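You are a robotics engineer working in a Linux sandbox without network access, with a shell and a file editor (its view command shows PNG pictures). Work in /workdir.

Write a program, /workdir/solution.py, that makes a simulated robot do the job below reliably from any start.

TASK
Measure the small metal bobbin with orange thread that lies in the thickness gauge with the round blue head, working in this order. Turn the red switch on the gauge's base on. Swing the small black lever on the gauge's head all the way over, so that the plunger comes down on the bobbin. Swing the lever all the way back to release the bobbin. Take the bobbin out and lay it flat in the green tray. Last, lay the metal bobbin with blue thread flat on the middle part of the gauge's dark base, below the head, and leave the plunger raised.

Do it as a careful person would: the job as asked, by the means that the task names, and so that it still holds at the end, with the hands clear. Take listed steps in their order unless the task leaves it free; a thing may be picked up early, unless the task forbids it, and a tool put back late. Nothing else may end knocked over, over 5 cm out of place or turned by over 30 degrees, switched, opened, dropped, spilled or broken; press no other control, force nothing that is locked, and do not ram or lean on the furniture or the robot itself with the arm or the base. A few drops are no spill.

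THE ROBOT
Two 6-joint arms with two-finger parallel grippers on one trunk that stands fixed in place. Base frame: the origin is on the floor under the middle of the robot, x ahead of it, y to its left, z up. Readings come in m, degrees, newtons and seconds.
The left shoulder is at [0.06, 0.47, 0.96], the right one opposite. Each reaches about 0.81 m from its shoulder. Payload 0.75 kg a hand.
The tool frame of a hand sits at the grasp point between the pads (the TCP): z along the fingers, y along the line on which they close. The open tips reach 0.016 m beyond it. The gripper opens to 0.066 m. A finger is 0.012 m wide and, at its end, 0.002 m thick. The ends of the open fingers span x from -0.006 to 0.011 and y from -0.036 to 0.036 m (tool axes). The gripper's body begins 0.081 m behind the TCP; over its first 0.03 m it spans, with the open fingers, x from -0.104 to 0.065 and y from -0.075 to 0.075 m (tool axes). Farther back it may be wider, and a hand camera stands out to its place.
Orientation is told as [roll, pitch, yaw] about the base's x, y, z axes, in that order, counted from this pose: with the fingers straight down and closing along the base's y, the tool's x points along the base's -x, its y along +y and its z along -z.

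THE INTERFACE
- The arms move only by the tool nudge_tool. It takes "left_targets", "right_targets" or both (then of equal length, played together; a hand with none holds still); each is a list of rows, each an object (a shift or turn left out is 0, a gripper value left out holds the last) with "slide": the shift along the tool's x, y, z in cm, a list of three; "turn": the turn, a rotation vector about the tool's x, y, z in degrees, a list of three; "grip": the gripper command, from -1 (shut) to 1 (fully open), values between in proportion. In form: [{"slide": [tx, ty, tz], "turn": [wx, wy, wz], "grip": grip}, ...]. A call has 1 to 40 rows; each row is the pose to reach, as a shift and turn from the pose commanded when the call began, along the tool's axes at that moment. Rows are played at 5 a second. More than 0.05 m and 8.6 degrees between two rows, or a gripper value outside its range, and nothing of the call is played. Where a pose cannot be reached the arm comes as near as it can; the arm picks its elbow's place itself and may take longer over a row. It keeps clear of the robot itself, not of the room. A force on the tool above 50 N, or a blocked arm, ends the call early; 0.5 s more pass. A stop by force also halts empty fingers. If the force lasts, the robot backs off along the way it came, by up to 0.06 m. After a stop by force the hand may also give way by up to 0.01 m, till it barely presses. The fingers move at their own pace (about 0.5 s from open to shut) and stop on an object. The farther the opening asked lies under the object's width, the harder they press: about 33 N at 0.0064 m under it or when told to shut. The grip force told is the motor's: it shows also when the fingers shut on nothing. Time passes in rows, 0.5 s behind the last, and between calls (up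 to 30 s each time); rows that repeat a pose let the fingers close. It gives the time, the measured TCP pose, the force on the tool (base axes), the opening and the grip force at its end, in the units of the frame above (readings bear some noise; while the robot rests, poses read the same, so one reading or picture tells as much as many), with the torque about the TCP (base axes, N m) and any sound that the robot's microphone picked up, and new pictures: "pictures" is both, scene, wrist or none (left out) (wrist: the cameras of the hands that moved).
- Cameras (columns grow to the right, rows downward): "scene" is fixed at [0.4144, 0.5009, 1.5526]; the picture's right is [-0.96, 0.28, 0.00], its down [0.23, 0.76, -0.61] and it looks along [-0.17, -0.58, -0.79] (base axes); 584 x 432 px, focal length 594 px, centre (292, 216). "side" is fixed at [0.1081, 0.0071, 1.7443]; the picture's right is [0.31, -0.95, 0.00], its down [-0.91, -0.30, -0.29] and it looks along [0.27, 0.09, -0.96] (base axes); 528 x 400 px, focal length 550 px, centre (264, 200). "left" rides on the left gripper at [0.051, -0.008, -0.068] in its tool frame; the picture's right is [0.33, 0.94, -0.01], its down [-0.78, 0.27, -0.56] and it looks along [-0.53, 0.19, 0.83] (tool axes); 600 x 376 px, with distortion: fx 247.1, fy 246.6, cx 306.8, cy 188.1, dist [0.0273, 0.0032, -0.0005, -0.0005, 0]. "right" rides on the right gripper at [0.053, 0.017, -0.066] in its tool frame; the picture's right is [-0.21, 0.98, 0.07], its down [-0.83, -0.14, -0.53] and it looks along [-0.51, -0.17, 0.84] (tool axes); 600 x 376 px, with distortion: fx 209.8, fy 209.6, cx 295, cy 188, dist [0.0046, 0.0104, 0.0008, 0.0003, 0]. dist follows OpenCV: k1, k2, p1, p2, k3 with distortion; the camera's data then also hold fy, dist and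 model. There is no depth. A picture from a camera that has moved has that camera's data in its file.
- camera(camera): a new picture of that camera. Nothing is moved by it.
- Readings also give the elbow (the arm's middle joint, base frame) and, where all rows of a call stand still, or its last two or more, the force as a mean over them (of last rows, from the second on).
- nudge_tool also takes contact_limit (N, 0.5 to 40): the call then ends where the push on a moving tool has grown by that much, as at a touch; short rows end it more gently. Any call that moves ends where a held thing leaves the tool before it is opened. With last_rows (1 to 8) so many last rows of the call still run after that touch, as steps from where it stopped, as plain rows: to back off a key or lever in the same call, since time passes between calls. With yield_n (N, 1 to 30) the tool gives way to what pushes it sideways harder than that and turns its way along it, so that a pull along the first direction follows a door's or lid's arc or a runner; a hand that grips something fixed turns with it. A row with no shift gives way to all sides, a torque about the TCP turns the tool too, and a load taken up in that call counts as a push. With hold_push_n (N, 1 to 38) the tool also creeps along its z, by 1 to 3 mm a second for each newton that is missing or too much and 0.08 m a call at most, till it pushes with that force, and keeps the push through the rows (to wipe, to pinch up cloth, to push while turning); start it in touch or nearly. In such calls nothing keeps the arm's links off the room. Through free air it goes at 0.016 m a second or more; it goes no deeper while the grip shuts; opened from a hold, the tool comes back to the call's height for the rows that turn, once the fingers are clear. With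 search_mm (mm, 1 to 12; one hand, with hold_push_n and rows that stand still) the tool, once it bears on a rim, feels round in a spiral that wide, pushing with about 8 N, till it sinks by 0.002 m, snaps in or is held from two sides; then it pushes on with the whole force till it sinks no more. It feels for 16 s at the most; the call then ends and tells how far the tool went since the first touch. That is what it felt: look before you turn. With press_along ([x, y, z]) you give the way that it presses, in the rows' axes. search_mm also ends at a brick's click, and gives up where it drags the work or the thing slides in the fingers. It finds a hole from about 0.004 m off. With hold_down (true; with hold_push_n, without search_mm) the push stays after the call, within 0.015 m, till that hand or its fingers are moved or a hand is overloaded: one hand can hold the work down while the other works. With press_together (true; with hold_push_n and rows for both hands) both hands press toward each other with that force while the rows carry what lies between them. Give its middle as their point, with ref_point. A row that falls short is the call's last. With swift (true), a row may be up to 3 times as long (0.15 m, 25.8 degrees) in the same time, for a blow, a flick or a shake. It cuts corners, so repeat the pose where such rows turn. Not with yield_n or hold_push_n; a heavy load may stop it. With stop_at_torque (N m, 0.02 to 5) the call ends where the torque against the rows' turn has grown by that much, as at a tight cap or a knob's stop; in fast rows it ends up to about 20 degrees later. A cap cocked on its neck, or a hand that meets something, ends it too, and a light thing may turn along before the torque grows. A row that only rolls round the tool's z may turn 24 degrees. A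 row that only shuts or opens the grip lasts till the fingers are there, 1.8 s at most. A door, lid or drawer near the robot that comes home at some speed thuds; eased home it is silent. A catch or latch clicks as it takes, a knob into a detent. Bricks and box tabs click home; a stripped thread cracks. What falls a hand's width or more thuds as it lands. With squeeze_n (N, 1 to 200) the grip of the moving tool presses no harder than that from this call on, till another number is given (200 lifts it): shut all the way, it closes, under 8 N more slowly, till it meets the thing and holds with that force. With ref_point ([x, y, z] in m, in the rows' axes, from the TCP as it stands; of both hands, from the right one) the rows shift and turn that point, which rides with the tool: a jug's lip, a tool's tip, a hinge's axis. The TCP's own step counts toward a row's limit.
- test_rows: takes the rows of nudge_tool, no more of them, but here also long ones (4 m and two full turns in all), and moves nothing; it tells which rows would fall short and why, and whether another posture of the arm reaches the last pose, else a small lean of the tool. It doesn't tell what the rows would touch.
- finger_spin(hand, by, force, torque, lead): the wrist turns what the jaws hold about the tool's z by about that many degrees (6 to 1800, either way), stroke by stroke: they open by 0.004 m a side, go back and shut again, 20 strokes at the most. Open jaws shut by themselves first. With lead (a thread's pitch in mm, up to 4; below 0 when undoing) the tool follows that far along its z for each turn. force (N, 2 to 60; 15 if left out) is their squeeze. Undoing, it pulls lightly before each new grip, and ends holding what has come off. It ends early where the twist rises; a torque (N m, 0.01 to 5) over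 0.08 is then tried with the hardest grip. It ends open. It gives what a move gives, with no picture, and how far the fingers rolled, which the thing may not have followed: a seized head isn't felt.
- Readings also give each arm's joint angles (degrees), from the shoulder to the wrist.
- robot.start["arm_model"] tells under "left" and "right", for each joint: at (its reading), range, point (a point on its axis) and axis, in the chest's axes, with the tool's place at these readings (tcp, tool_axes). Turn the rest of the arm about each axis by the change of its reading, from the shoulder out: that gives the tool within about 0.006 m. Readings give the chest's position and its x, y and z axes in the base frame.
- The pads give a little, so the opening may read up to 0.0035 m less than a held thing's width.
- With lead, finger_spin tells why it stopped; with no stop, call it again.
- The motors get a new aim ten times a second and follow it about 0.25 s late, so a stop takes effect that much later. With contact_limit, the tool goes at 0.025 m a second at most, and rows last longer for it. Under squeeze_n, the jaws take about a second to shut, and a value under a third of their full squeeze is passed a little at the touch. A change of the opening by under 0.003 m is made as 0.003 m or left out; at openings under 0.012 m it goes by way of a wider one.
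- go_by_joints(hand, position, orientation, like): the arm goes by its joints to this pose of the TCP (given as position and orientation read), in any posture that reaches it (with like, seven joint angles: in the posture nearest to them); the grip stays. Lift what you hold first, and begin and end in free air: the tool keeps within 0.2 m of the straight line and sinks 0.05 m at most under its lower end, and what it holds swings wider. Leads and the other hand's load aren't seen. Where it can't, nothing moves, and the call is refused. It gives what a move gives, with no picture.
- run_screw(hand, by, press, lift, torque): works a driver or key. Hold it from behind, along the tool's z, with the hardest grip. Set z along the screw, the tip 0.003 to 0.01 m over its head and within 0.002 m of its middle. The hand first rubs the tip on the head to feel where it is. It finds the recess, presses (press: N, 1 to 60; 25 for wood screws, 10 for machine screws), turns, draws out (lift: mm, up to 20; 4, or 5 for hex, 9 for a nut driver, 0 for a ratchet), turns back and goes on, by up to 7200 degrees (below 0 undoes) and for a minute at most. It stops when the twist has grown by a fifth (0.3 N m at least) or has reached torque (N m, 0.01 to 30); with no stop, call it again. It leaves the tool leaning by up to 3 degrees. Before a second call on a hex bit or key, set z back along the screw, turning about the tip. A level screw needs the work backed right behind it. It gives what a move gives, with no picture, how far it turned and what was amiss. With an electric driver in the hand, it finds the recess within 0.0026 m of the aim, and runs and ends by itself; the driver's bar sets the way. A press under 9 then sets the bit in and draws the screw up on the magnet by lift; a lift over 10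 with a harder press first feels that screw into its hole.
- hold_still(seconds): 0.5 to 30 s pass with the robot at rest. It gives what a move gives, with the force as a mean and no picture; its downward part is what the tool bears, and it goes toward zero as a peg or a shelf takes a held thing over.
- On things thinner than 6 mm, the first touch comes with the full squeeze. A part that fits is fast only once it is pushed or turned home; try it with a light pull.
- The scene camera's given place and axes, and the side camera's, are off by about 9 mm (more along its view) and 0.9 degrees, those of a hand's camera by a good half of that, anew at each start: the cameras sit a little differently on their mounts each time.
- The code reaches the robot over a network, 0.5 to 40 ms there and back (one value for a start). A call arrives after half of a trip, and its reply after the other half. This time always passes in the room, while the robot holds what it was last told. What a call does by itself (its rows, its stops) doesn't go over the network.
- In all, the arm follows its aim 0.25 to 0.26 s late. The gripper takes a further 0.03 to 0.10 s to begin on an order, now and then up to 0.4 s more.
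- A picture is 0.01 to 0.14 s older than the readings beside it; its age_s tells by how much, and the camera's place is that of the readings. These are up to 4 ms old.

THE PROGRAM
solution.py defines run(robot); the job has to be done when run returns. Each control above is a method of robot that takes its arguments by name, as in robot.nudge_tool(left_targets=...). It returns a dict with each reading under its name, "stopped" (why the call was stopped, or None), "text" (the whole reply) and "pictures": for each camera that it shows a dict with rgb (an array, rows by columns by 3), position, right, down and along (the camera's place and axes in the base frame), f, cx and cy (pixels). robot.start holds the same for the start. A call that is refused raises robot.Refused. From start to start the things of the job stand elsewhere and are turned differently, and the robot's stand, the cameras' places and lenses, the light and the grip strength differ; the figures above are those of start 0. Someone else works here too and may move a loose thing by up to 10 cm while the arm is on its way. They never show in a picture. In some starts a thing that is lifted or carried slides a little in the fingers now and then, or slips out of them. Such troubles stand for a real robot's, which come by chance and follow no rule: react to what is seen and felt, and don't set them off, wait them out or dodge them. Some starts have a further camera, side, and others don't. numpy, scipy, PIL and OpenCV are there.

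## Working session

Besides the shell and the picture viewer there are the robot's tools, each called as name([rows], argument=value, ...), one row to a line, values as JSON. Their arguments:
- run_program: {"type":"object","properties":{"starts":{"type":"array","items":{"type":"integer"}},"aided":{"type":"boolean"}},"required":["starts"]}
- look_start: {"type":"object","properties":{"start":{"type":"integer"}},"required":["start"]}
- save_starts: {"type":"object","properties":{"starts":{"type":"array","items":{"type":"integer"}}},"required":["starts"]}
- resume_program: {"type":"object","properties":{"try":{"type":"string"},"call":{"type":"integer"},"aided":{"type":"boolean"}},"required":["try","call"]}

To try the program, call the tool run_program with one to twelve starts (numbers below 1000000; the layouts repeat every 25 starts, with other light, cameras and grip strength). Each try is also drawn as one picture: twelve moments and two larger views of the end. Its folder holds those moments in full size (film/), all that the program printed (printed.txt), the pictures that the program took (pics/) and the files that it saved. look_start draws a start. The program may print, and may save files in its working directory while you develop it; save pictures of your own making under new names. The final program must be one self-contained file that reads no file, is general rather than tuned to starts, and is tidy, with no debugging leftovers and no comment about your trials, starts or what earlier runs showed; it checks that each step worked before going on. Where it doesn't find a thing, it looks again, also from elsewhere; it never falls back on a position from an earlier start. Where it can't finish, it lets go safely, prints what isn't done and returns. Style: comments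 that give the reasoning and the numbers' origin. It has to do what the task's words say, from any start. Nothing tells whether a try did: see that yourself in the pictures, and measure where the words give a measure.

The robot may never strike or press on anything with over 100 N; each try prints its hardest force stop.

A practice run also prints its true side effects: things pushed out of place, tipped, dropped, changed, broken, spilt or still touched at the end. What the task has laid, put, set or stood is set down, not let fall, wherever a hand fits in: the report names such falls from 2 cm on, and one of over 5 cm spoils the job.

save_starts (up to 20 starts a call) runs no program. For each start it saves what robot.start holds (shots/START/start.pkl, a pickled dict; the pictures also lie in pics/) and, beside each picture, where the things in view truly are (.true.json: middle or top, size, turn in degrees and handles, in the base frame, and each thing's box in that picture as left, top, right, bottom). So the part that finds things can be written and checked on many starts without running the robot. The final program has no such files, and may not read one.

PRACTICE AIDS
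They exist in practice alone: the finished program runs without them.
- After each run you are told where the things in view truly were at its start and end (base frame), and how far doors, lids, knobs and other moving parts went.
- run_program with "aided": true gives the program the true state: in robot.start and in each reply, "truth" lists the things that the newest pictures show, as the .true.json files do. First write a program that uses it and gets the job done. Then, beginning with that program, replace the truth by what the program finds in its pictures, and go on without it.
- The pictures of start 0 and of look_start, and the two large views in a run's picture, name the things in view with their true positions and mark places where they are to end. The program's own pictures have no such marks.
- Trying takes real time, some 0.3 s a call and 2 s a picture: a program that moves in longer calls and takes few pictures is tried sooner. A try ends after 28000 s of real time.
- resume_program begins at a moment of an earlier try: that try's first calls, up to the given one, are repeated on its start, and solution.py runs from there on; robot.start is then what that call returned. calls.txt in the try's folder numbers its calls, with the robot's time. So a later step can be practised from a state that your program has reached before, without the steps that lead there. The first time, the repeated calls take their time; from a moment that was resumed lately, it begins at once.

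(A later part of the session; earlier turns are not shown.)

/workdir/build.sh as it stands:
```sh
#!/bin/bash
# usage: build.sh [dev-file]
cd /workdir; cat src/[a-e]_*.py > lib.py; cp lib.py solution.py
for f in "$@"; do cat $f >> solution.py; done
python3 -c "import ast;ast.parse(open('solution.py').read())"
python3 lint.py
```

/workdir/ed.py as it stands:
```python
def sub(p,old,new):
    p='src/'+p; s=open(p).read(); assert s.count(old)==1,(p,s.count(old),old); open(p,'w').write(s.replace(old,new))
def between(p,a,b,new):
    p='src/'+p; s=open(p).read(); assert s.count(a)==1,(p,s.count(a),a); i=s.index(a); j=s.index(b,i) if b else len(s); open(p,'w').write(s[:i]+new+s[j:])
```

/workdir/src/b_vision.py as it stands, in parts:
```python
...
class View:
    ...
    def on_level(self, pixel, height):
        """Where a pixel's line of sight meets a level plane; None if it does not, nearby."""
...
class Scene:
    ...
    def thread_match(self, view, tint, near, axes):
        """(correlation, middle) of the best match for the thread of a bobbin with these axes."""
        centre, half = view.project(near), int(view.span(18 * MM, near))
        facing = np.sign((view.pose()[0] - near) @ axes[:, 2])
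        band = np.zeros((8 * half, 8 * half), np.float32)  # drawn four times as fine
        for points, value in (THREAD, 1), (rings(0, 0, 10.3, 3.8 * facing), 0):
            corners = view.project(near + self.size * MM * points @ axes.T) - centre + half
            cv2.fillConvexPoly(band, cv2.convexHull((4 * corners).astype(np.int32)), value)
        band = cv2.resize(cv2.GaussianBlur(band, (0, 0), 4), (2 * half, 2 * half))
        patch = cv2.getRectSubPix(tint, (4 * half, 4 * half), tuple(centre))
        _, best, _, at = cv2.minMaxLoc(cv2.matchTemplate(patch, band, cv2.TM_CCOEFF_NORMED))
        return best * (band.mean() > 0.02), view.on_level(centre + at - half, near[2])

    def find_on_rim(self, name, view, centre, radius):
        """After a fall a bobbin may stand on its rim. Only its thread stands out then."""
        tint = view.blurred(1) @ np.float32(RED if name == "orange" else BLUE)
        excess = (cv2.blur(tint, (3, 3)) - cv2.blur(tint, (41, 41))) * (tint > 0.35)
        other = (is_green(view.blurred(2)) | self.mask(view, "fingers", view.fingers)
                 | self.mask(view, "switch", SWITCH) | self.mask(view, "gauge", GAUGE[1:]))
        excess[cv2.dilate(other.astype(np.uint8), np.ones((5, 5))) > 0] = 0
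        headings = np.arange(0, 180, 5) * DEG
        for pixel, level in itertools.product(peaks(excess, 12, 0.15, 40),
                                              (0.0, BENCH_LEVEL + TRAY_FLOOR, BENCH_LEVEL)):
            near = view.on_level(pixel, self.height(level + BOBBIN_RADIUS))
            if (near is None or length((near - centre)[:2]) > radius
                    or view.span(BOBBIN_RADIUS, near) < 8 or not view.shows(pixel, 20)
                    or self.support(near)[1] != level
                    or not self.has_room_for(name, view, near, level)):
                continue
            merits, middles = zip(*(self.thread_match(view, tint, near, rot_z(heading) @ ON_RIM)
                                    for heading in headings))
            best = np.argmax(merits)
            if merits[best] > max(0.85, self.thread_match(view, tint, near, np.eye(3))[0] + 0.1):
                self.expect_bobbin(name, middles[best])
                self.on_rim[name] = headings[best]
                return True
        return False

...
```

```bash
cd /workdir && export OMP_NUM_THREADS=1 && python3 - <<'E'
from ed import *
sub("b_vision.py","        return best * (band.mean() > 0.02), view.on_level(centre + at - half, near[2])\n","""        middle = view.on_level(centre + at - half, near[2])
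        shows = middle is not None and band.mean() > 0.02  # along the bore, a flange hides it
        return best * shows, middle
""")
sub("b_vision.py","""            if merits[best] > max(0.85, self.thread_match(view, tint, near, np.eye(3))[0] + 0.1):
""","""            lying_flat, _ = self.thread_match(view, tint, near, np.eye(3))
            if merits[best] > max(0.85, lying_flat + 0.1):  # a mere edge matches up to about 0.8
""")
E
./build.sh; rm -rf old/src_020; cp -r src old/src_020; grep -n "def thread_match" -A44 solution.py; tail -5 solution.py
```

```text
unused [] long []
927:    def thread_match(self, view, tint, near, axes):
928-        """(correlation, middle) of the best match for the thread of a bobbin with these axes."""
929-        centre, half = view.project(near), int(view.span(18 * MM, near))
930-        facing = np.sign((view.pose()[0] - near) @ axes[:, 2])
931-        band = np.zeros((8 * half, 8 * half), np.float32)  # drawn four times as fine
932-        for points, value in (THREAD, 1), (rings(0, 0, 10.3, 3.8 * facing), 0):
933-            corners = view.project(near + self.size * MM * points @ axes.T) - centre + half
934-            cv2.fillConvexPoly(band, cv2.convexHull((4 * corners).astype(np.int32)), value)
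935-        band = cv2.resize(cv2.GaussianBlur(band, (0, 0), 4), (2 * half, 2 * half))
936-        patch = cv2.getRectSubPix(tint, (4 * half, 4 * half), tuple(centre))
937-        _, best, _, at = cv2.minMaxLoc(cv2.matchTemplate(patch, band, cv2.TM_CCOEFF_NORMED))
938-        middle = view.on_level(centre + at - half, near[2])
939-        shows = middle is not None and band.mean() > 0.02  # along the bore, a flange hides it
940-        return best * shows, middle
941-
942-    def find_on_rim(self, name, view, centre, radius):
943-        """After a fall a bobbin may stand on its rim. Only its thread stands out then."""
944-        tint = view.blurred(1) @ np.float32(RED if name == "orange" else BLUE)
945-        excess = (cv2.blur(tint, (3, 3)) - cv2.blur(tint, (41, 41))) * (tint > 0.35)
946-        other = (is_green(view.blurred(2)) | self.mask(view, "fingers", view.fingers)
947-                 | self.mask(view, "switch", SWITCH) | self.mask(view, "gauge", GAUGE[1:]))
948-        excess[cv2.dilate(other.astype(np.uint8), np.ones((5, 5))) > 0] = 0
949-        headings = np.arange(0, 180, 5) * DEG
950-        for pixel, level in itertools.product(peaks(excess, 12, 0.15, 40),
951-                                              (0.0, BENCH_LEVEL + TRAY_FLOOR, BENCH_LEVEL)):
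952-            near = view.on_level(pixel, self.height(level + BOBBIN_RADIUS))
953-            if (near is None or length((near - centre)[:2]) > radius
954-                    or view.span(BOBBIN_RADIUS, near) < 8 or not view.shows(pixel, 20)
955-                    or self.support(near)[1] != level
956-                    or not self.has_room_for(name, view, near, level)):
957-                continue
958-            merits, middles = zip(*(self.thread_match(view, tint, near, rot_z(heading) @ ON_RIM)
959-                                    for heading in headings))
960-            best = np.argmax(merits)
961-            lying_flat, _ = self.thread_match(view, tint, near, np.eye(3))
962-            if merits[best] > max(0.85, lying_flat + 0.1):  # a mere edge matches up to about 0.8
963-                self.expect_bobbin(name, middles[best])
964-                self.on_rim[name] = headings[best]
965-                return True
966-        return False
967-
968-    def find_bobbin(self, name, view, centre, radius):
969-        """Look from close by for the bobbin with thread of this colour.
970-
971-        From straight above only the flange shows, and from the side only the thread; either will
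        print("Not done: " + "; ".join(undone) if undone else "Done.")


def run(robot):
    Job(robot).run()
```

run_program(starts=[500,501,502,503,505,506,507,508,510,512,514,515])

```text
start 500: the program ran to its end; ended at 474 s after 211 calls; force stops 0; side effects: none; picture: runs/020_start500/film.png
truly, at the start (base frame, m): thickness gauge power switch middle [0.421, -0.008, 0.775], turned to 0.0 degrees (shut 0.0, open 90.0); thickness gauge lift lever middle [0.431, 0.072, 0.913], turned to 70.0 degrees (shut 0.0, open 70.0); bobbin middle [0.44, 0.038, 0.768], turned -175.0 degrees; green work tray top [0.497, -0.171, 0.74], turned 1.0 degrees; bobbin middle [0.33, 0.174, 0.74], turned -54.0 degrees; thickness gauge anvil top [0.44, 0.038, 0.764], turned -85.0 degrees; thickness gauge plunger middle [0.44, 0.031, 0.819], slid to 0.0183 (shut 0.0, open 0.019); thickness gauge middle [0.463, 0.033, 0.842], turned -85.0 degrees; work tray middle [0.497, -0.171, 0.754], turned 1.0 degrees
truly, at the end (base frame, m): thickness gauge power switch middle [0.42, -0.006, 0.775], turned to 90.0 degrees (shut 0.0, open 90.0); thickness gauge lift lever middle [0.432, 0.073, 0.913], turned to 70.0 degrees (shut 0.0, open 70.0); bobbin middle [0.498, -0.172, 0.744], turned 154.0 degrees; green work tray top [0.497, -0.171, 0.74], turned 1.0 degrees; bobbin middle [0.44, 0.033, 0.768], turned -113.0 degrees; thickness gauge anvil top [0.44, 0.04, 0.764], turned -86.0 degrees
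truly, parts that move: thickness gauge power switch turns from 0 (shut) to 90 (open) degrees: 0 at the start, 0 to 90 on the way, 90 at the end; thickness gauge lift lever turns from 0 (shut) to 70 (open) degrees: 70 at the start, -0 to 70 on the way, 70 at the end; thickness gauge plunger slides from 0 (shut) to 19 (open) mm: 18.3 at the start, 7.8 to 18.3 on the way, 18 at the end; multimeter range dial turns from 0 (shut) to 120 (open) degrees: 0 at the start, 0 to 0 on the way, 0 at the end; snap press lever turns from 0 (shut) to 55 (open) degrees: -0 at the start, -0 to -0 on the way, -0 at the end; snap press ram slides from 0 (shut) to 28 (open) mm: -0 at the start, -0 to -0 on the way, -0 at the end; cooling fan rotor turns from 0 (shut) to 360 (open) degrees: 0 at the start, 0 to 0 on the way, 0 at the end
Done.

start 501: the program ran to its end; ended at 400 s after 181 calls; force stops 0; side effects: none; picture: runs/020_start501/film.png
truly, at the start (base frame, m): thickness gauge power switch middle [0.443, -0.251, 0.871], turned to 0.0 degrees (shut 0.0, open 90.0); thickness gauge lift lever middle [0.47, -0.165, 1.025], turned to 70.0 degrees (shut 0.0, open 70.0); bobbin middle [0.473, -0.204, 0.864], turned 175.0 degrees; green work tray top [0.414, -0.534, 0.832], turned 66.0 degrees; bobbin middle [0.42, -0.034, 0.833], turned 13.0 degrees; thickness gauge anvil top [0.473, -0.204, 0.859], turned -95.0 degrees; thickness gauge plunger middle [0.472, -0.212, 0.921], slid to 0.0204 (shut 0.0, open 0.022); thickness gauge middle [0.498, -0.214, 0.947], turned -95.0 degrees
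truly, at the end (base frame, m): thickness gauge power switch middle [0.444, -0.251, 0.871], turned to 90.0 degrees (shut 0.0, open 90.0); thickness gauge lift lever middle [0.469, -0.165, 1.025], turned to 70.0 degrees (shut 0.0, open 70.0); bobbin middle [0.384, -0.521, 0.837], turned 130.0 degrees; green work tray top [0.414, -0.534, 0.832], turned 66.0 degrees; bobbin middle [0.472, -0.211, 0.864], turned 3.0 degrees; thickness gauge anvil top [0.473, -0.203, 0.859], turned -94.0 degrees; work tray middle [0.414, -0.534, 0.849], turned 66.0 degrees; thickness gauge plunger middle [0.472, -0.211, 0.92], slid to 0.0202 (shut 0.0, open 0.022)
truly, parts that move: thickness gauge power switch turns from 0 (shut) to 90 (open) degrees: 0 at the start, 0 to 90 on the way, 90 at the end; thickness gauge lift lever turns from 0 (shut) to 70 (open) degrees: 70 at the start, -0 to 70 on the way, 70 at the end; thickness gauge plunger slides from 0 (shut) to 22 (open) mm: 20.4 at the start, 8.8 to 20.4 on the way, 20.2 at the end; multimeter range dial turns from 0 (shut) to 120 (open) degrees: -0 at the start, -0 to -0 on the way, -0 at the end; snap press lever turns from 0 (shut) to 55 (open) degrees: -0 at the start, -0 to -0 on the way, -0 at the end; snap press ram slides from 0 (shut) to 31 (open) mm: -0 at the start, -0 to -0 on the way, -0 at the end; cooling fan rotor turns from 0 (shut) to 360 (open) degrees: -0 at the start, -0 to -0 on the way, -0 at the end; presser feet drawer slides from 0 (shut) to 337 (open) mm: 0 at the start, 0 to 0 on the way, 0 at the end
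Done.

start 502: the program ran to its end; ended at 544 s after 233 calls; force stops 0; side effects: none; picture: runs/020_start502/film.png
truly, at the start (base frame, m): thickness gauge power switch middle [0.481, -0.042, 0.784], turned to 0.0 degrees (shut 0.0, open 90.0); thickness gauge lift lever middle [0.503, 0.037, 0.924], turned to 70.0 degrees (shut 0.0, open 70.0); bobbin middle [0.507, 0.002, 0.777], turned 177.0 degrees; green work tray top [0.47, -0.172, 0.748], turned -78.0 degrees; bobbin middle [0.428, 0.186, 0.749], turned 44.0 degrees; thickness gauge anvil top [0.507, 0.002, 0.773], turned -93.0 degrees; thickness gauge plunger middle [0.506, -0.005, 0.829], slid to 0.0186 (shut 0.0, open 0.02); work tray middle [0.47, -0.172, 0.763], turned -78.0 degrees; thickness gauge middle [0.53, -0.006, 0.852], turned -93.0 degrees
truly, at the end (base frame, m): thickness gauge power switch middle [0.482, -0.041, 0.784], turned to 89.9 degrees (shut 0.0, open 90.0); thickness gauge lift lever middle [0.504, 0.037, 0.924], turned to 70.0 degrees (shut 0.0, open 70.0); bobbin middle [0.472, -0.172, 0.753], turned 177.0 degrees; green work tray top [0.47, -0.172, 0.748], turned -78.0 degrees; bobbin middle [0.507, -0.006, 0.777], turned 19.0 degrees; thickness gauge anvil top [0.508, 0.002, 0.773], turned -93.0 degrees
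truly, parts that move: thickness gauge power switch turns from 0 (shut) to 90 (open) degrees: 0 at the start, 0 to 89.9 on the way, 89.9 at the end; thickness gauge lift lever turns from 0 (shut) to 70 (open) degrees: 70 at the start, -0 to 70 on the way, 70 at the end; thickness gauge plunger slides from 0 (shut) to 20 (open) mm: 18.6 at the start, 8 to 18.6 on the way, 18.1 at the end; multimeter range dial turns from 0 (shut) to 120 (open) degrees: 0 at the start, 0 to 0 on the way, 0 at the end; fuses drawer slides from 0 (shut) to 307 (open) mm: 0 at the start, 0 to 0 on the way, 0 at the end; snap press lever turns from 0 (shut) to 55 (open) degrees: -0 at the start, -0 to -0 on the way, -0 at the end; cooling fan rotor turns from 0 (shut) to 360 (open) degrees: -0 at the start, -0 to -0 on the way, -0 at the end; snap press ram slides from 0 (shut) to 29 (open) mm: -0 at the start, -0 to -0 on the way, -0 at the end
Done.

start 503: the program ran to its end; ended at 461 s after 202 calls; force stops 0; side effects: none; picture: runs/020_start503/film.png
truly, at the start (base frame, m): thickness gauge power switch middle [0.468, -0.162, 0.784], turned to 0.0 degrees (shut 0.0, open 90.0); thickness gauge lift lever middle [0.54, -0.126, 0.923], turned to 70.0 degrees (shut 0.0, open 70.0); bobbin middle [0.517, -0.152, 0.777], turned 130.0 degrees; green work tray top [0.356, -0.263, 0.749], turned 26.0 degrees; bobbin middle [0.54, -0.03, 0.749], turned -63.0 degrees; thickness gauge anvil top [0.517, -0.152, 0.773], turned -140.0 degrees; thickness gauge plunger middle [0.511, -0.156, 0.829], slid to 0.0184 (shut 0.0, open 0.02); work tray middle [0.356, -0.263, 0.764], turned 26.0 degrees; thickness gauge middle [0.526, -0.174, 0.852], turned -140.0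 degrees
truly, at the end (base frame, m): thickness gauge power switch middle [0.468, -0.161, 0.784], turned to 89.9 degrees (shut 0.0, open 90.0); thickness gauge lift lever middle [0.541, -0.125, 0.923], turned to 70.0 degrees (shut 0.0, open 70.0); bobbin middle [0.355, -0.265, 0.753], turned 114.0 degrees; green work tray top [0.356, -0.263, 0.749], turned 26.0 degrees; bobbin middle [0.506, -0.146, 0.777], turned -114.0 degrees; thickness gauge anvil top [0.517, -0.151, 0.773], turned -141.0 degrees; cooling fan rotor middle [0.283, -0.595, 0.758], turned to -0.0 degrees (shut 0.0, open 360.0); cooling fan middle [0.283, -0.595, 0.757], turned -133.0 degrees; cartridge fuse middle [0.372, -0.484, 0.754], turned -140.0 degrees; cartridge fuse middle [0.384, -0.498, 0.754], turned -140.0 degrees; fuse tray middle [0.384, -0.498, 0.752], turned -140.0 degrees; cartridge fuse middle [0.396, -0.512, 0.754], turned -140.0 degrees
truly, parts that move: thickness gauge power switch turns from 0 (shut) to 90 (open) degrees: 0 at the start, 0 to 90 on the way, 89.9 at the end; thickness gauge lift lever turns from 0 (shut) to 70 (open) degrees: 70 at the start, -0 to 70 on the way, 70 at the end; thickness gauge plunger slides from 0 (shut) to 20 (open) mm: 18.4 at the start, 7.9 to 18.4 on the way, 18.1 at the end; multimeter range dial turns from 0 (shut) to 120 (open) degrees: 0 at the start, 0 to 0 on the way, 0 at the end; fuses drawer slides from 0 (shut) to 305 (open) mm: 0 at the start, 0 to 0 on the way, 0 at the end; snap press lever turns from 0 (shut) to 55 (open) degrees: -0 at the start, -0 to -0 on the way, -0 at the end; snap press ram slides from 0 (shut) to 28 (open) mm: -0 at the start, -0 to -0 on the way, -0 at the end; cooling fan rotor turns from 0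 (shut) to 360 (open) degrees: -0 at the start, -0 to -0 on the way, -0 at the end
Done.

start 505: the program ran to its end; ended at 367 s after 176 calls; force stops 0; side effects: none; picture: runs/020_start505/film.png
truly, at the start (base frame, m): thickness gauge power switch middle [0.393, -0.049, 0.876], turned to 0.0 degrees (shut 0.0, open 90.0); thickness gauge lift lever middle [0.407, 0.041, 1.033], turned to 70.0 degrees (shut 0.0, open 70.0); bobbin middle [0.416, 0.003, 0.869], turned -176.0 degrees; green work tray top [0.442, -0.207, 0.837], turned -14.0 degrees; bobbin middle [0.299, 0.076, 0.837], turned 107.0 degrees; thickness gauge anvil top [0.416, 0.003, 0.864], turned -86.0 degrees; thread cone middle [0.589, 0.638, 0.901], turned -179.0 degrees; work tray middle [0.442, -0.207, 0.854], turned -14.0 degrees; bobbin middle [0.6, 0.481, 0.842], turned 115.0 degrees; bobbin middle [0.597, 0.523, 0.842], turned 84.0 degrees; bobbin middle [0.603, 0.439, 0.842], turned -121.0 degrees; bobbin tray middle [0.6, 0.481, 0.842], turned -84.0 degrees
truly, at the end (base frame, m): thickness gauge power switch middle [0.392, -0.049, 0.876], turned to 89.9 degrees (shut 0.0, open 90.0); thickness gauge lift lever middle [0.407, 0.042, 1.033], turned to 70.0 degrees (shut 0.0, open 70.0); bobbin middle [0.445, -0.209, 0.842], turned 168.0 degrees; green work tray top [0.442, -0.207, 0.837], turned -14.0 degrees; bobbin middle [0.415, -0.004, 0.869], turned 97.0 degrees; thickness gauge anvil top [0.416, 0.003, 0.864], turned -87.0 degrees
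truly, parts that move: thickness gauge power switch turns from 0 (shut) to 90 (open) degrees: 0 at the start, 0 to 89.9 on the way, 89.9 at the end; thickness gauge lift lever turns from 0 (shut) to 70 (open) degrees: 70 at the start, -0 to 70 on the way, 70 at the end; thickness gauge plunger slides from 0 (shut) to 22 (open) mm: 20.8 at the start, 9 to 20.8 on the way, 20.4 at the end; multimeter range dial turns from 0 (shut) to 120 (open) degrees: 0 at the start, 0 to 0 on the way, 0 at the end; fuses drawer slides from 0 (shut) to 344 (open) mm: 0 at the start, 0 to 0 on the way, 0 at the end; snap press lever turns from 0 (shut) to 55 (open) degrees: -0 at the start, -0 to -0 on the way, -0 at the end; needles drawer slides from 0 (shut) to 344 (open) mm: 0 at the start, 0 to 0 on the way, 0 at the end; cooling fan rotor turns from 0 (shut) to 360 (open) degrees: 0 at the start, 0 to 0 on the way, 0 at the end
Done.

start 506: the program ran to its end; ended at 466 s after 209 calls; force stops 0; side effects: none; picture: runs/020_start506/film.png
truly, at the start (base frame, m): thickness gauge power switch middle [0.53, -0.011, 0.878], turned to 0.0 degrees (shut 0.0, open 90.0); thickness gauge lift lever middle [0.544, 0.079, 1.035], turned to 70.0 degrees (shut 0.0, open 70.0); bobbin middle [0.553, 0.041, 0.871], turned -176.0 degrees; green work tray top [0.508, -0.22, 0.839], turned 108.0 degrees; bobbin middle [0.415, 0.167, 0.84], turned 21.0 degrees; thickness gauge anvil top [0.553, 0.041, 0.866], turned -86.0 degrees
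truly, at the end (base frame, m): thickness gauge power switch middle [0.53, -0.011, 0.878], turned to 89.9 degrees (shut 0.0, open 90.0); thickness gauge lift lever middle [0.544, 0.079, 1.035], turned to 70.0 degrees (shut 0.0, open 70.0); bobbin middle [0.507, -0.219, 0.844], turned 139.0 degrees; green work tray top [0.508, -0.22, 0.839], turned 108.0 degrees; bobbin middle [0.549, 0.034, 0.871], turned -9.0 degrees; thickness gauge anvil top [0.553, 0.041, 0.866], turned -86.0 degrees
truly, parts that move: thickness gauge power switch turns from 0 (shut) to 90 (open) degrees: 0 at the start, 0 to 89.9 on the way, 89.9 at the end; thickness gauge lift lever turns from 0 (shut) to 70 (open) degrees: 70 at the start, -0 to 70 on the way, 70 at the end; thickness gauge plunger slides from 0 (shut) to 22 (open) mm: 20.7 at the start, 8.9 to 20.7 on the way, 20.4 at the end; multimeter range dial turns from 0 (shut) to 120 (open) degrees: 0 at the start, 0 to 0 on the way, 0 at the end; fuses drawer slides from 0 (shut) to 343 (open) mm: 0 at the start, 0 to 0 on the way, 0 at the end; snap press ram slides from 0 (shut) to 32 (open) mm: -0 at the start, -0 to -0 on the way, -0 at the end; needles drawer slides from 0 (shut) to 343 (open) mm: 0 at the start, 0 to 0 on the way, 0 at the end
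Done.

start 507: the program ran to its end; ended at 300 s after 58 calls; force stops 0; side effects: none; picture: runs/020_start507/film.png
truly, at the start (base frame, m): thickness gauge power switch middle [0.383, -0.014, 0.779], turned to 0.0 degrees (shut 0.0, open 90.0); thickness gauge lift lever middle [0.407, 0.063, 0.918], turned to 70.0 degrees (shut 0.0, open 70.0); bobbin middle [0.41, 0.029, 0.772], turned 176.0 degrees; green work tray top [0.371, -0.229, 0.744], turned -40.0 degrees; bobbin middle [0.339, 0.111, 0.744], turned -106.0 degrees; thickness gauge anvil top [0.41, 0.029, 0.768], turned -94.0 degrees; thickness gauge plunger middle [0.409, 0.021, 0.824], slid to 0.0184 (shut 0.0, open 0.02); thickness gauge middle [0.433, 0.02, 0.847], turned -94.0 degrees; work tray middle [0.371, -0.229, 0.759], turned -40.0 degrees
truly, at the end (base frame, m): thickness gauge power switch middle [0.384, -0.015, 0.779], turned to 70.5 degrees (shut 0.0, open 90.0); thickness gauge lift lever middle [0.407, 0.063, 0.918], turned to 70.0 degrees (shut 0.0, open 70.0); bobbin middle [0.41, 0.028, 0.772], turned 176.0 degrees; green work tray top [0.371, -0.229, 0.744], turned -40.0 degrees; bobbin middle [0.339, 0.111, 0.744], turned -106.0 degrees; thickness gauge anvil top [0.41, 0.028, 0.768], turned -94.0 degrees; thickness gauge plunger middle [0.41, 0.021, 0.823], slid to 0.0181 (shut 0.0, open 0.02); thickness gauge middle [0.433, 0.019, 0.847], turned -94.0 degrees; work tray middle [0.371, -0.229, 0.759], turned -40.0 degrees; needle plate middle [0.588, -0.029, 0.742], turned -114.0 degrees; needles drawer middle [0.491, -0.107, 0.613], slid to 0.0 (shut 0.0, open 0.305); bodysuit tab middle [0.595, 0.129, 0.74], its own corners [[0.653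, 0.188, 0.74], [0.541, 0.192, 0.74], [0.536, 0.07, 0.74], [0.648, 0.066, 0.74]], 100% lying open; multimeter range dial middle [0.608, -0.189, 0.779], turned to 0.0 degrees (shut 0.0, open 120.0); multimeter middle [0.613, -0.19, 0.758], turned -94.0 degrees; snap stud middle [0.599, 0.255, 0.749], turned 176.0 degrees; snap stud middle [0.601, 0.277, 0.749], turned 176.0 degrees
truly, parts that move: thickness gauge power switch turns from 0 (shut) to 90 (open) degrees: 0 at the start, 0 to 70.5 on the way, 70.5 at the end; thickness gauge lift lever turns from 0 (shut) to 70 (open) degrees: 70 at the start, 70 to 70 on the way, 70 at the end; thickness gauge plunger slides from 0 (shut) to 20 (open) mm: 18.4 at the start, 18.1 to 18.4 on the way, 18.1 at the end; needles drawer slides from 0 (shut) to 305 (open) mm: 0 at the start, 0 to 0 on the way, 0 at the end; multimeter range dial turns from 0 (shut) to 120 (open) degrees: 0 at the start, 0 to 0 on the way, 0 at the end; fuses drawer slides from 0 (shut) to 305 (open) mm: 0 at the start, 0 to 0 on the way, 0 at the end
Starting the step over: the right arm was held up (fell short).
Starting the step over: it found no way there; nothing moved.
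Starting the step over: it found no way there; nothing moved.
Starting the step over: it found no way there; nothing moved.
Starting the step over: it found no way there; nothing moved.
Starting the step over: it found no way there; nothing moved.
Starting the step over: it found no way there; nothing moved.
Starting the step over: it found no way there; nothing moved.
Starting the step over: it found no way there; nothing moved.
Starting the step over: it found no way there; nothing moved.
Starting the step over: it found no way there; nothing moved.
Starting the step over: it found no way there; nothing moved.
Starting the step over: it found no way there; nothing moved.
Starting the step over: it found no way there; nothing moved.
Starting the step over: it found no way there; nothing moved.
Starting the step over: it found no way there; nothing moved.
Not done: turn the switch on; swing the lever over; swing the lever back; find the blue bobbin; lay the orange bobbin in the tray; lay the blue bobbin on the gauge; take the hands away

start 508: the program ran to its end; ended at 589 s after 234 calls; force stops 0; side effects: none; picture: runs/020_start508/film.png
truly, at the start (base frame, m): thickness gauge power switch middle [0.562, -0.027, 0.811], turned to 0.0 degrees (shut 0.0, open 90.0); thickness gauge lift lever middle [0.576, 0.056, 0.955], turned to 70.0 degrees (shut 0.0, open 70.0); bobbin middle [0.584, 0.02, 0.804], turned -177.0 degrees; green work tray top [0.581, -0.264, 0.774], turned -74.0 degrees; bobbin middle [0.451, 0.146, 0.775], turned -89.0 degrees; thickness gauge anvil top [0.584, 0.02, 0.799], turned -87.0 degrees; thickness gauge plunger middle [0.584, 0.013, 0.857], slid to 0.0191 (shut 0.0, open 0.02)
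truly, at the end (base frame, m): thickness gauge power switch middle [0.562, -0.027, 0.811], turned to 89.4 degrees (shut 0.0, open 90.0); thickness gauge lift lever middle [0.576, 0.056, 0.955], turned to 70.0 degrees (shut 0.0, open 70.0); bobbin middle [0.581, -0.266, 0.779], turned 102.0 degrees; green work tray top [0.581, -0.264, 0.774], turned -74.0 degrees; bobbin middle [0.582, 0.014, 0.804], turned -99.0 degrees; thickness gauge anvil top [0.584, 0.021, 0.799], turned -87.0 degrees
truly, parts that move: thickness gauge power switch turns from 0 (shut) to 90 (open) degrees: 0 at the start, 0 to 89.4 on the way, 89.4 at the end; thickness gauge lift lever turns from 0 (shut) to 70 (open) degrees: 70 at the start, -0 to 70 on the way, 70 at the end; thickness gauge plunger slides from 0 (shut) to 20 (open) mm: 19.1 at the start, 8.2 to 19.1 on the way, 18.9 at the end; multimeter range dial turns from 0 (shut) to 120 (open) degrees: 0 at the start, 0 to 0 on the way, 0 at the end; fuses drawer slides from 0 (shut) to 316 (open) mm: 0 at the start, 0 to 0 on the way, 0 at the end; snap press ram slides from 0 (shut) to 29 (open) mm: -0 at the start, -0 to -0 on the way, -0 at the end; cooling fan rotor turns from 0 (shut) to 360 (open) degrees: -0 at the start, -0 to -0 on the way, -0 at the end
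Done.

start 510: the program ran to its end; ended at 413 s after 204 calls; force stops 0; side effects: none; picture: runs/020_start510/film.png
truly, at the start (base frame, m): thickness gauge power switch middle [0.691, 0.437, 0.803], turned to 0.0 degrees (shut 0.0, open 90.0); thickness gauge lift lever middle [0.7, 0.519, 0.946], turned to 70.0 degrees (shut 0.0, open 70.0); bobbin middle [0.71, 0.485, 0.796], turned -174.0 degrees; green work tray top [0.699, 0.251, 0.767], turned 11.0 degrees; bobbin middle [0.65, 0.605, 0.767], turned 65.0 degrees; thickness gauge anvil top [0.71, 0.485, 0.791], turned -84.0 degrees
truly, at the end (base frame, m): thickness gauge power switch middle [0.692, 0.439, 0.803], turned to 90.0 degrees (shut 0.0, open 90.0); thickness gauge lift lever middle [0.702, 0.522, 0.945], turned to 68.6 degrees (shut 0.0, open 70.0); bobbin middle [0.699, 0.25, 0.771], turned -149.0 degrees; green work tray top [0.699, 0.251, 0.767], turned 11.0 degrees; bobbin middle [0.712, 0.478, 0.796], turned 63.0 degrees; thickness gauge anvil top [0.711, 0.487, 0.791], turned -85.0 degrees
truly, parts that move: thickness gauge power switch turns from 0 (shut) to 90 (open) degrees: 0 at the start, 0 to 90 on the way, 90 at the end; thickness gauge lift lever turns from 0 (shut) to 70 (open) degrees: 70 at the start, 0 to 70 on the way, 68.6 at the end; thickness gauge plunger slides from 0 (shut) to 20 (open) mm: 18.9 at the start, 8.1 to 18.9 on the way, 18.6 at the end; needles drawer slides from 0 (shut) to 313 (open) mm: 0 at the start, 0 to 0 on the way, 0 at the end; multimeter range dial turns from 0 (shut) to 120 (open) degrees: 0 at the start, 0 to 0 on the way, 0 at the end; fuses drawer slides from 0 (shut) to 313 (open) mm: 0 at the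 start, 0 to 0 on the way, 0 at the end; snap press lever turns from 0 (shut) to 55 (open) degrees: -0 at the start, -0 to -0 on the way, -0 at the end; snap press ram slides from 0 (shut) to 29 (open) mm: -0 at the start, -0 to -0 on the way, -0 at the end
Done.

start 512: the program ran to its end; ended at 399 s after 186 calls; force stops 0; side effects: none; picture: runs/020_start512/film.png
truly, at the start (base frame, m): thickness gauge power switch middle [0.671, -0.437, 0.799], turned to 0.0 degrees (shut 0.0, open 90.0); thickness gauge lift lever middle [0.695, -0.358, 0.94], turned to 70.0 degrees (shut 0.0, open 70.0); bobbin middle [0.698, -0.393, 0.792], turned 175.0 degrees; green work tray top [0.682, -0.627, 0.763], turned -99.0 degrees; bobbin middle [0.699, -0.255, 0.764], turned 115.0 degrees; thickness gauge anvil top [0.698, -0.393, 0.788], turned -95.0 degrees
truly, at the end (base frame, m): thickness gauge power switch middle [0.671, -0.436, 0.799], turned to 90.0 degrees (shut 0.0, open 90.0); thickness gauge lift lever middle [0.694, -0.357, 0.94], turned to 70.0 degrees (shut 0.0, open 70.0); bobbin middle [0.681, -0.626, 0.768], turned -147.0 degrees; green work tray top [0.682, -0.627, 0.763], turned -99.0 degrees; bobbin middle [0.697, -0.398, 0.792], turned 74.0 degrees; thickness gauge anvil top [0.697, -0.392, 0.788], turned -94.0 degrees
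truly, parts that move: thickness gauge power switch turns from 0 (shut) to 90 (open) degrees: 0 at the start, 0 to 90 on the way, 90 at the end; thickness gauge lift lever turns from 0 (shut) to 70 (open) degrees: 70 at the start, -0 to 70 on the way, 70 at the end; thickness gauge plunger slides from 0 (shut) to 20 (open) mm: 18.7 at the start, 8 to 18.7 on the way, 18.5 at the end; needles drawer slides from 0 (shut) to 309 (open) mm: 0 at the start, 0 to 0 on the way, 0 at the end; multimeter range dial turns from 0 (shut) to 120 (open) degrees: 0 at the start, 0 to 0 on the way, 0 at the end; fuses drawer slides from 0 (shut) to 309 (open) mm: 0 at the start, 0 to 0 on the way, 0 at the end; snap press lever turns from 0 (shut) to 55 (open) degrees: -0 at the start, -0 to -0 on the way, -0 at the end; snap press ram slides from 0 (shut) to 29 (open) mm: -0 at the start, -0 to -0 on the way, -0 at the end
Done.

start 514: the program ran to its end; ended at 513 s after 213 calls; force stops 0; side effects: none; picture: runs/020_start514/film.png
truly, at the start (base frame, m): thickness gauge power switch middle [0.548, -0.051, 0.868], turned to 0.0 degrees (shut 0.0, open 90.0); thickness gauge lift lever middle [0.573, 0.035, 1.022], turned to 70.0 degrees (shut 0.0, open 70.0); bobbin middle [0.577, -0.003, 0.861], turned 176.0 degrees; green work tray top [0.567, -0.331, 0.83], turned -90.0 degrees; bobbin middle [0.525, 0.201, 0.83], turned -161.0 degrees; thickness gauge anvil top [0.577, -0.003, 0.856], turned -94.0 degrees; work tray middle [0.567, -0.331, 0.846], turned -90.0 degrees
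truly, at the end (base frame, m): thickness gauge power switch middle [0.547, -0.051, 0.868], turned to 89.9 degrees (shut 0.0, open 90.0); thickness gauge lift lever middle [0.574, 0.035, 1.022], turned to 69.9 degrees (shut 0.0, open 70.0); bobbin middle [0.569, -0.329, 0.834], turned 101.0 degrees; green work tray top [0.567, -0.331, 0.83], turned -90.0 degrees; bobbin middle [0.576, -0.011, 0.861], turned 174.0 degrees; thickness gauge anvil top [0.577, -0.003, 0.856], turned -94.0 degrees
truly, parts that move: thickness gauge power switch turns from 0 (shut) to 90 (open) degrees: 0 at the start, 0 to 89.9 on the way, 89.9 at the end; thickness gauge lift lever turns from 0 (shut) to 70 (open) degrees: 70 at the start, -0 to 70 on the way, 69.9 at the end; thickness gauge plunger slides from 0 (shut) to 22 (open) mm: 20.4 at the start, 8.8 to 20.4 on the way, 20.1 at the end; multimeter range dial turns from 0 (shut) to 120 (open) degrees: 0 at the start, 0 to 0 on the way, 0 at the end; fuses drawer slides from 0 (shut) to 337 (open) mm: 0 at the start, 0 to 0 on the way, 0 at the end; snap press ram slides from 0 (shut) to 31 (open) mm: -0 at the start, -0 to -0 on the way, -0 at the end; bobbins drawer slides from 0 (shut) to 337 (open) mm: 0 at the start, 0 to 0 on the way, 0 at the end; needles drawer slides from 0 (shut) to 337 (open) mm: 0 at the start, 0 to 0 on the way, 0 at the end
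Done.

start 515: the program ran to its end; ended at 409 s after 181 calls; force stops 0; side effects: none; picture: runs/020_start515/film.png
truly, at the start (base frame, m): thickness gauge power switch middle [0.37, -0.196, 0.864], turned to 0.0 degrees (shut 0.0, open 90.0); thickness gauge lift lever middle [0.391, -0.11, 1.017], turned to 70.0 degrees (shut 0.0, open 70.0); bobbin middle [0.396, -0.148, 0.857], turned 179.0 degrees; green work tray top [0.384, -0.356, 0.826], turned -135.0 degrees; bobbin middle [0.39, 0.036, 0.826], turned 121.0 degrees; thickness gauge anvil top [0.396, -0.148, 0.852], turned -91.0 degrees; thickness gauge plunger middle [0.396, -0.156, 0.914], slid to 0.0203 (shut 0.0, open 0.022); thickness gauge middle [0.422, -0.157, 0.94], turned -91.0 degrees; work tray middle [0.384, -0.356, 0.842], turned -135.0 degrees; thread cone middle [0.621, 0.453, 0.888], turned 176.0 degrees
truly, at the end (base frame, m): thickness gauge power switch middle [0.369, -0.196, 0.864], turned to 90.0 degrees (shut 0.0, open 90.0); thickness gauge lift lever middle [0.392, -0.11, 1.017], turned to 70.0 degrees (shut 0.0, open 70.0); bobbin middle [0.382, -0.355, 0.831], turned 155.0 degrees; green work tray top [0.384, -0.356, 0.826], turned -135.0 degrees; bobbin middle [0.394, -0.155, 0.857], turned 103.0 degrees; thickness gauge anvil top [0.396, -0.148, 0.852], turned -92.0 degrees; work tray middle [0.384, -0.356, 0.842], turned -135.0 degrees; thickness gauge plunger middle [0.396, -0.156, 0.913], slid to 0.0201 (shut 0.0, open 0.022)
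truly, parts that move: thickness gauge power switch turns from 0 (shut) to 90 (open) degrees: 0 at the start, 0 to 90 on the way, 90 at the end; thickness gauge lift lever turns from 0 (shut) to 70 (open) degrees: 70 at the start, -0 to 70 on the way, 70 at the end; thickness gauge plunger slides from 0 (shut) to 22 (open) mm: 20.3 at the start, 8.7 to 20.3 on the way, 20.1 at the end; multimeter range dial turns from 0 (shut) to 120 (open) degrees: 0 at the start, 0 to 0 on the way, 0 at the end; fuses drawer slides from 0 (shut) to 335 (open) mm: 0 at the start, 0 to 0 on the way, 0 at the end; snap press lever turns from 0 (shut) to 55 (open) degrees: -0 at the start, -0 to -0 on the way, -0 at the end
Done.
```

```bash
cd /workdir && ls runs/020_start507 runs/020_start507/film; sed -n '38,46p' runs/020_start507/calls.txt | cut -c1-600; grep -h "TEXT" runs/*/dev.txt | grep -i "short\|stop" | cut -c1-330 | sort | uniq | head -12
```

```text
runs/020_start507:
calls.txt
film
film.png
pics
printed.txt
solution.py

runs/020_start507/film:
00_0s.png
01_7s.png
02_34s.png
03_56s.png
04_76s.png
05_86s.png
06_105s.png
07_124s.png
08_172s.png
09_209s.png
10_277s.png
11_300s.png
38 91.4 s nudge_tool
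39 92.7 s nudge_tool
40 94.0 s nudge_tool
41 95.3 s nudge_tool
42 96.6 s nudge_tool
43 100.0 s nudge_tool
[140] TEXT nudge_tool None ["right hand out of reach, approached as far as the arm can: row 12 (row 12: the arm would meet the robot's body; short by 0.004 m and 1.0 degrees)"]
[142] TEXT nudge_tool None ["right hand out of reach, approached as far as the arm can: row 1 (row 1: the arm would meet the robot's body; short by 0.003 m and 0.0 degrees)"]
[153] TEXT nudge_tool None ["right hand out of reach, approached as far as the arm can: row 17 (row 17: the arm would meet the robot's body; short by 0.004 m and 0.0 degrees)"]
```

View /workdir/runs/020_start507/film.png

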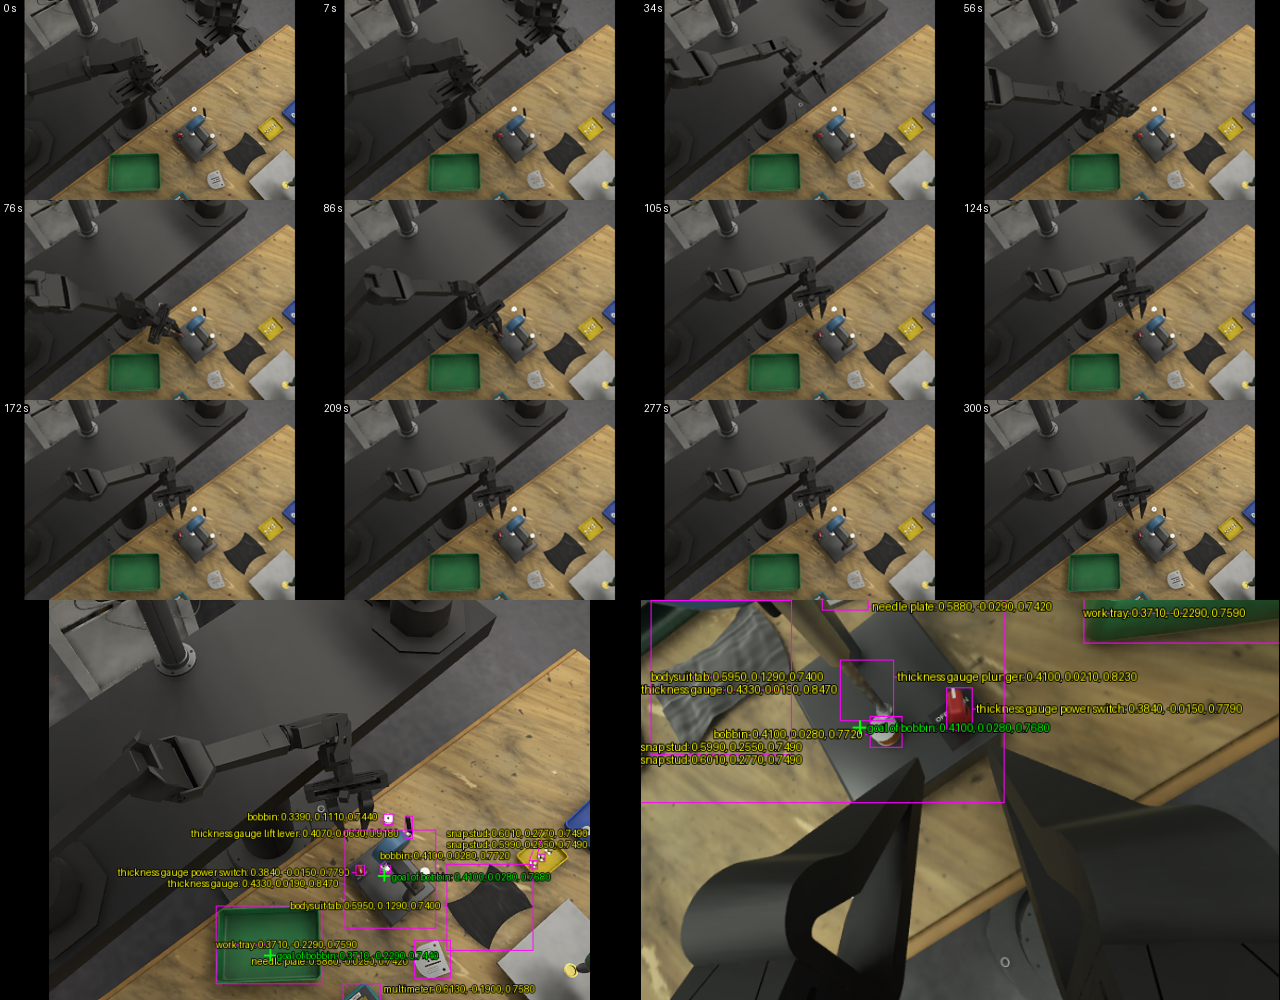

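```bash
cd /workdir && ./build.sh dev.py
```

```text
unused [] long []
```

run_program(starts=[507], aided=true)

```text
start 507: the program ran to its end; ended at 486 s after 212 calls; force stops 0; side effects: none; picture: runs/021_start507/film.png
truly, at the start (base frame, m): thickness gauge power switch middle [0.383, -0.014, 0.779], turned to 0.0 degrees (shut 0.0, open 90.0); thickness gauge lift lever middle [0.407, 0.063, 0.918], turned to 70.0 degrees (shut 0.0, open 70.0); bobbin middle [0.41, 0.029, 0.772], turned 176.0 degrees; green work tray top [0.371, -0.229, 0.744], turned -40.0 degrees; bobbin middle [0.339, 0.111, 0.744], turned -106.0 degrees; thickness gauge anvil top [0.41, 0.029, 0.768], turned -94.0 degrees; thickness gauge plunger middle [0.409, 0.021, 0.824], slid to 0.0184 (shut 0.0, open 0.02); thickness gauge middle [0.433, 0.02, 0.847], turned -94.0 degrees; work tray middle [0.371, -0.229, 0.759], turned -40.0 degrees
truly, at the end (base frame, m): thickness gauge power switch middle [0.383, -0.013, 0.779], turned to 90.0 degrees (shut 0.0, open 90.0); thickness gauge lift lever middle [0.407, 0.064, 0.918], turned to 70.0 degrees (shut 0.0, open 70.0); bobbin middle [0.372, -0.231, 0.748], turned 129.0 degrees; green work tray top [0.371, -0.229, 0.744], turned -40.0 degrees; bobbin middle [0.394, 0.026, 0.772], turned -152.0 degrees; thickness gauge anvil top [0.41, 0.029, 0.768], turned -95.0 degrees
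truly, parts that move: thickness gauge power switch turns from 0 (shut) to 90 (open) degrees: 0 at the start, 0 to 90 on the way, 90 at the end; thickness gauge lift lever turns from 0 (shut) to 70 (open) degrees: 70 at the start, -0 to 70 on the way, 70 at the end; thickness gauge plunger slides from 0 (shut) to 20 (open) mm: 18.4 at the start, 7.9 to 18.4 on the way, 18.3 at the end; needles drawer slides from 0 (shut) to 305 (open) mm: 0 at the start, 0 to 0 on the way, 0 at the end; multimeter range dial turns from 0 (shut) to 120 (open) degrees: 0 at the start, 0 to 0 on the way, 0 at the end; fuses drawer slides from 0 (shut) to 305 (open) mm: 0 at the start, 0 to 0 on the way, 0 at the end; snap press lever turns from 0 (shut) to 55 (open) degrees: -0 at the start, -0 to -0 on the way, -0 at the end; snap press ram slides from 0 (shut) to 28 (open) mm: -0 at the start, -0 to -0 on the way, -0 at the end
Starting the step over: the right arm was held up (fell short).
Starting the step over: the right arm was held up (fell short).
Done.
```

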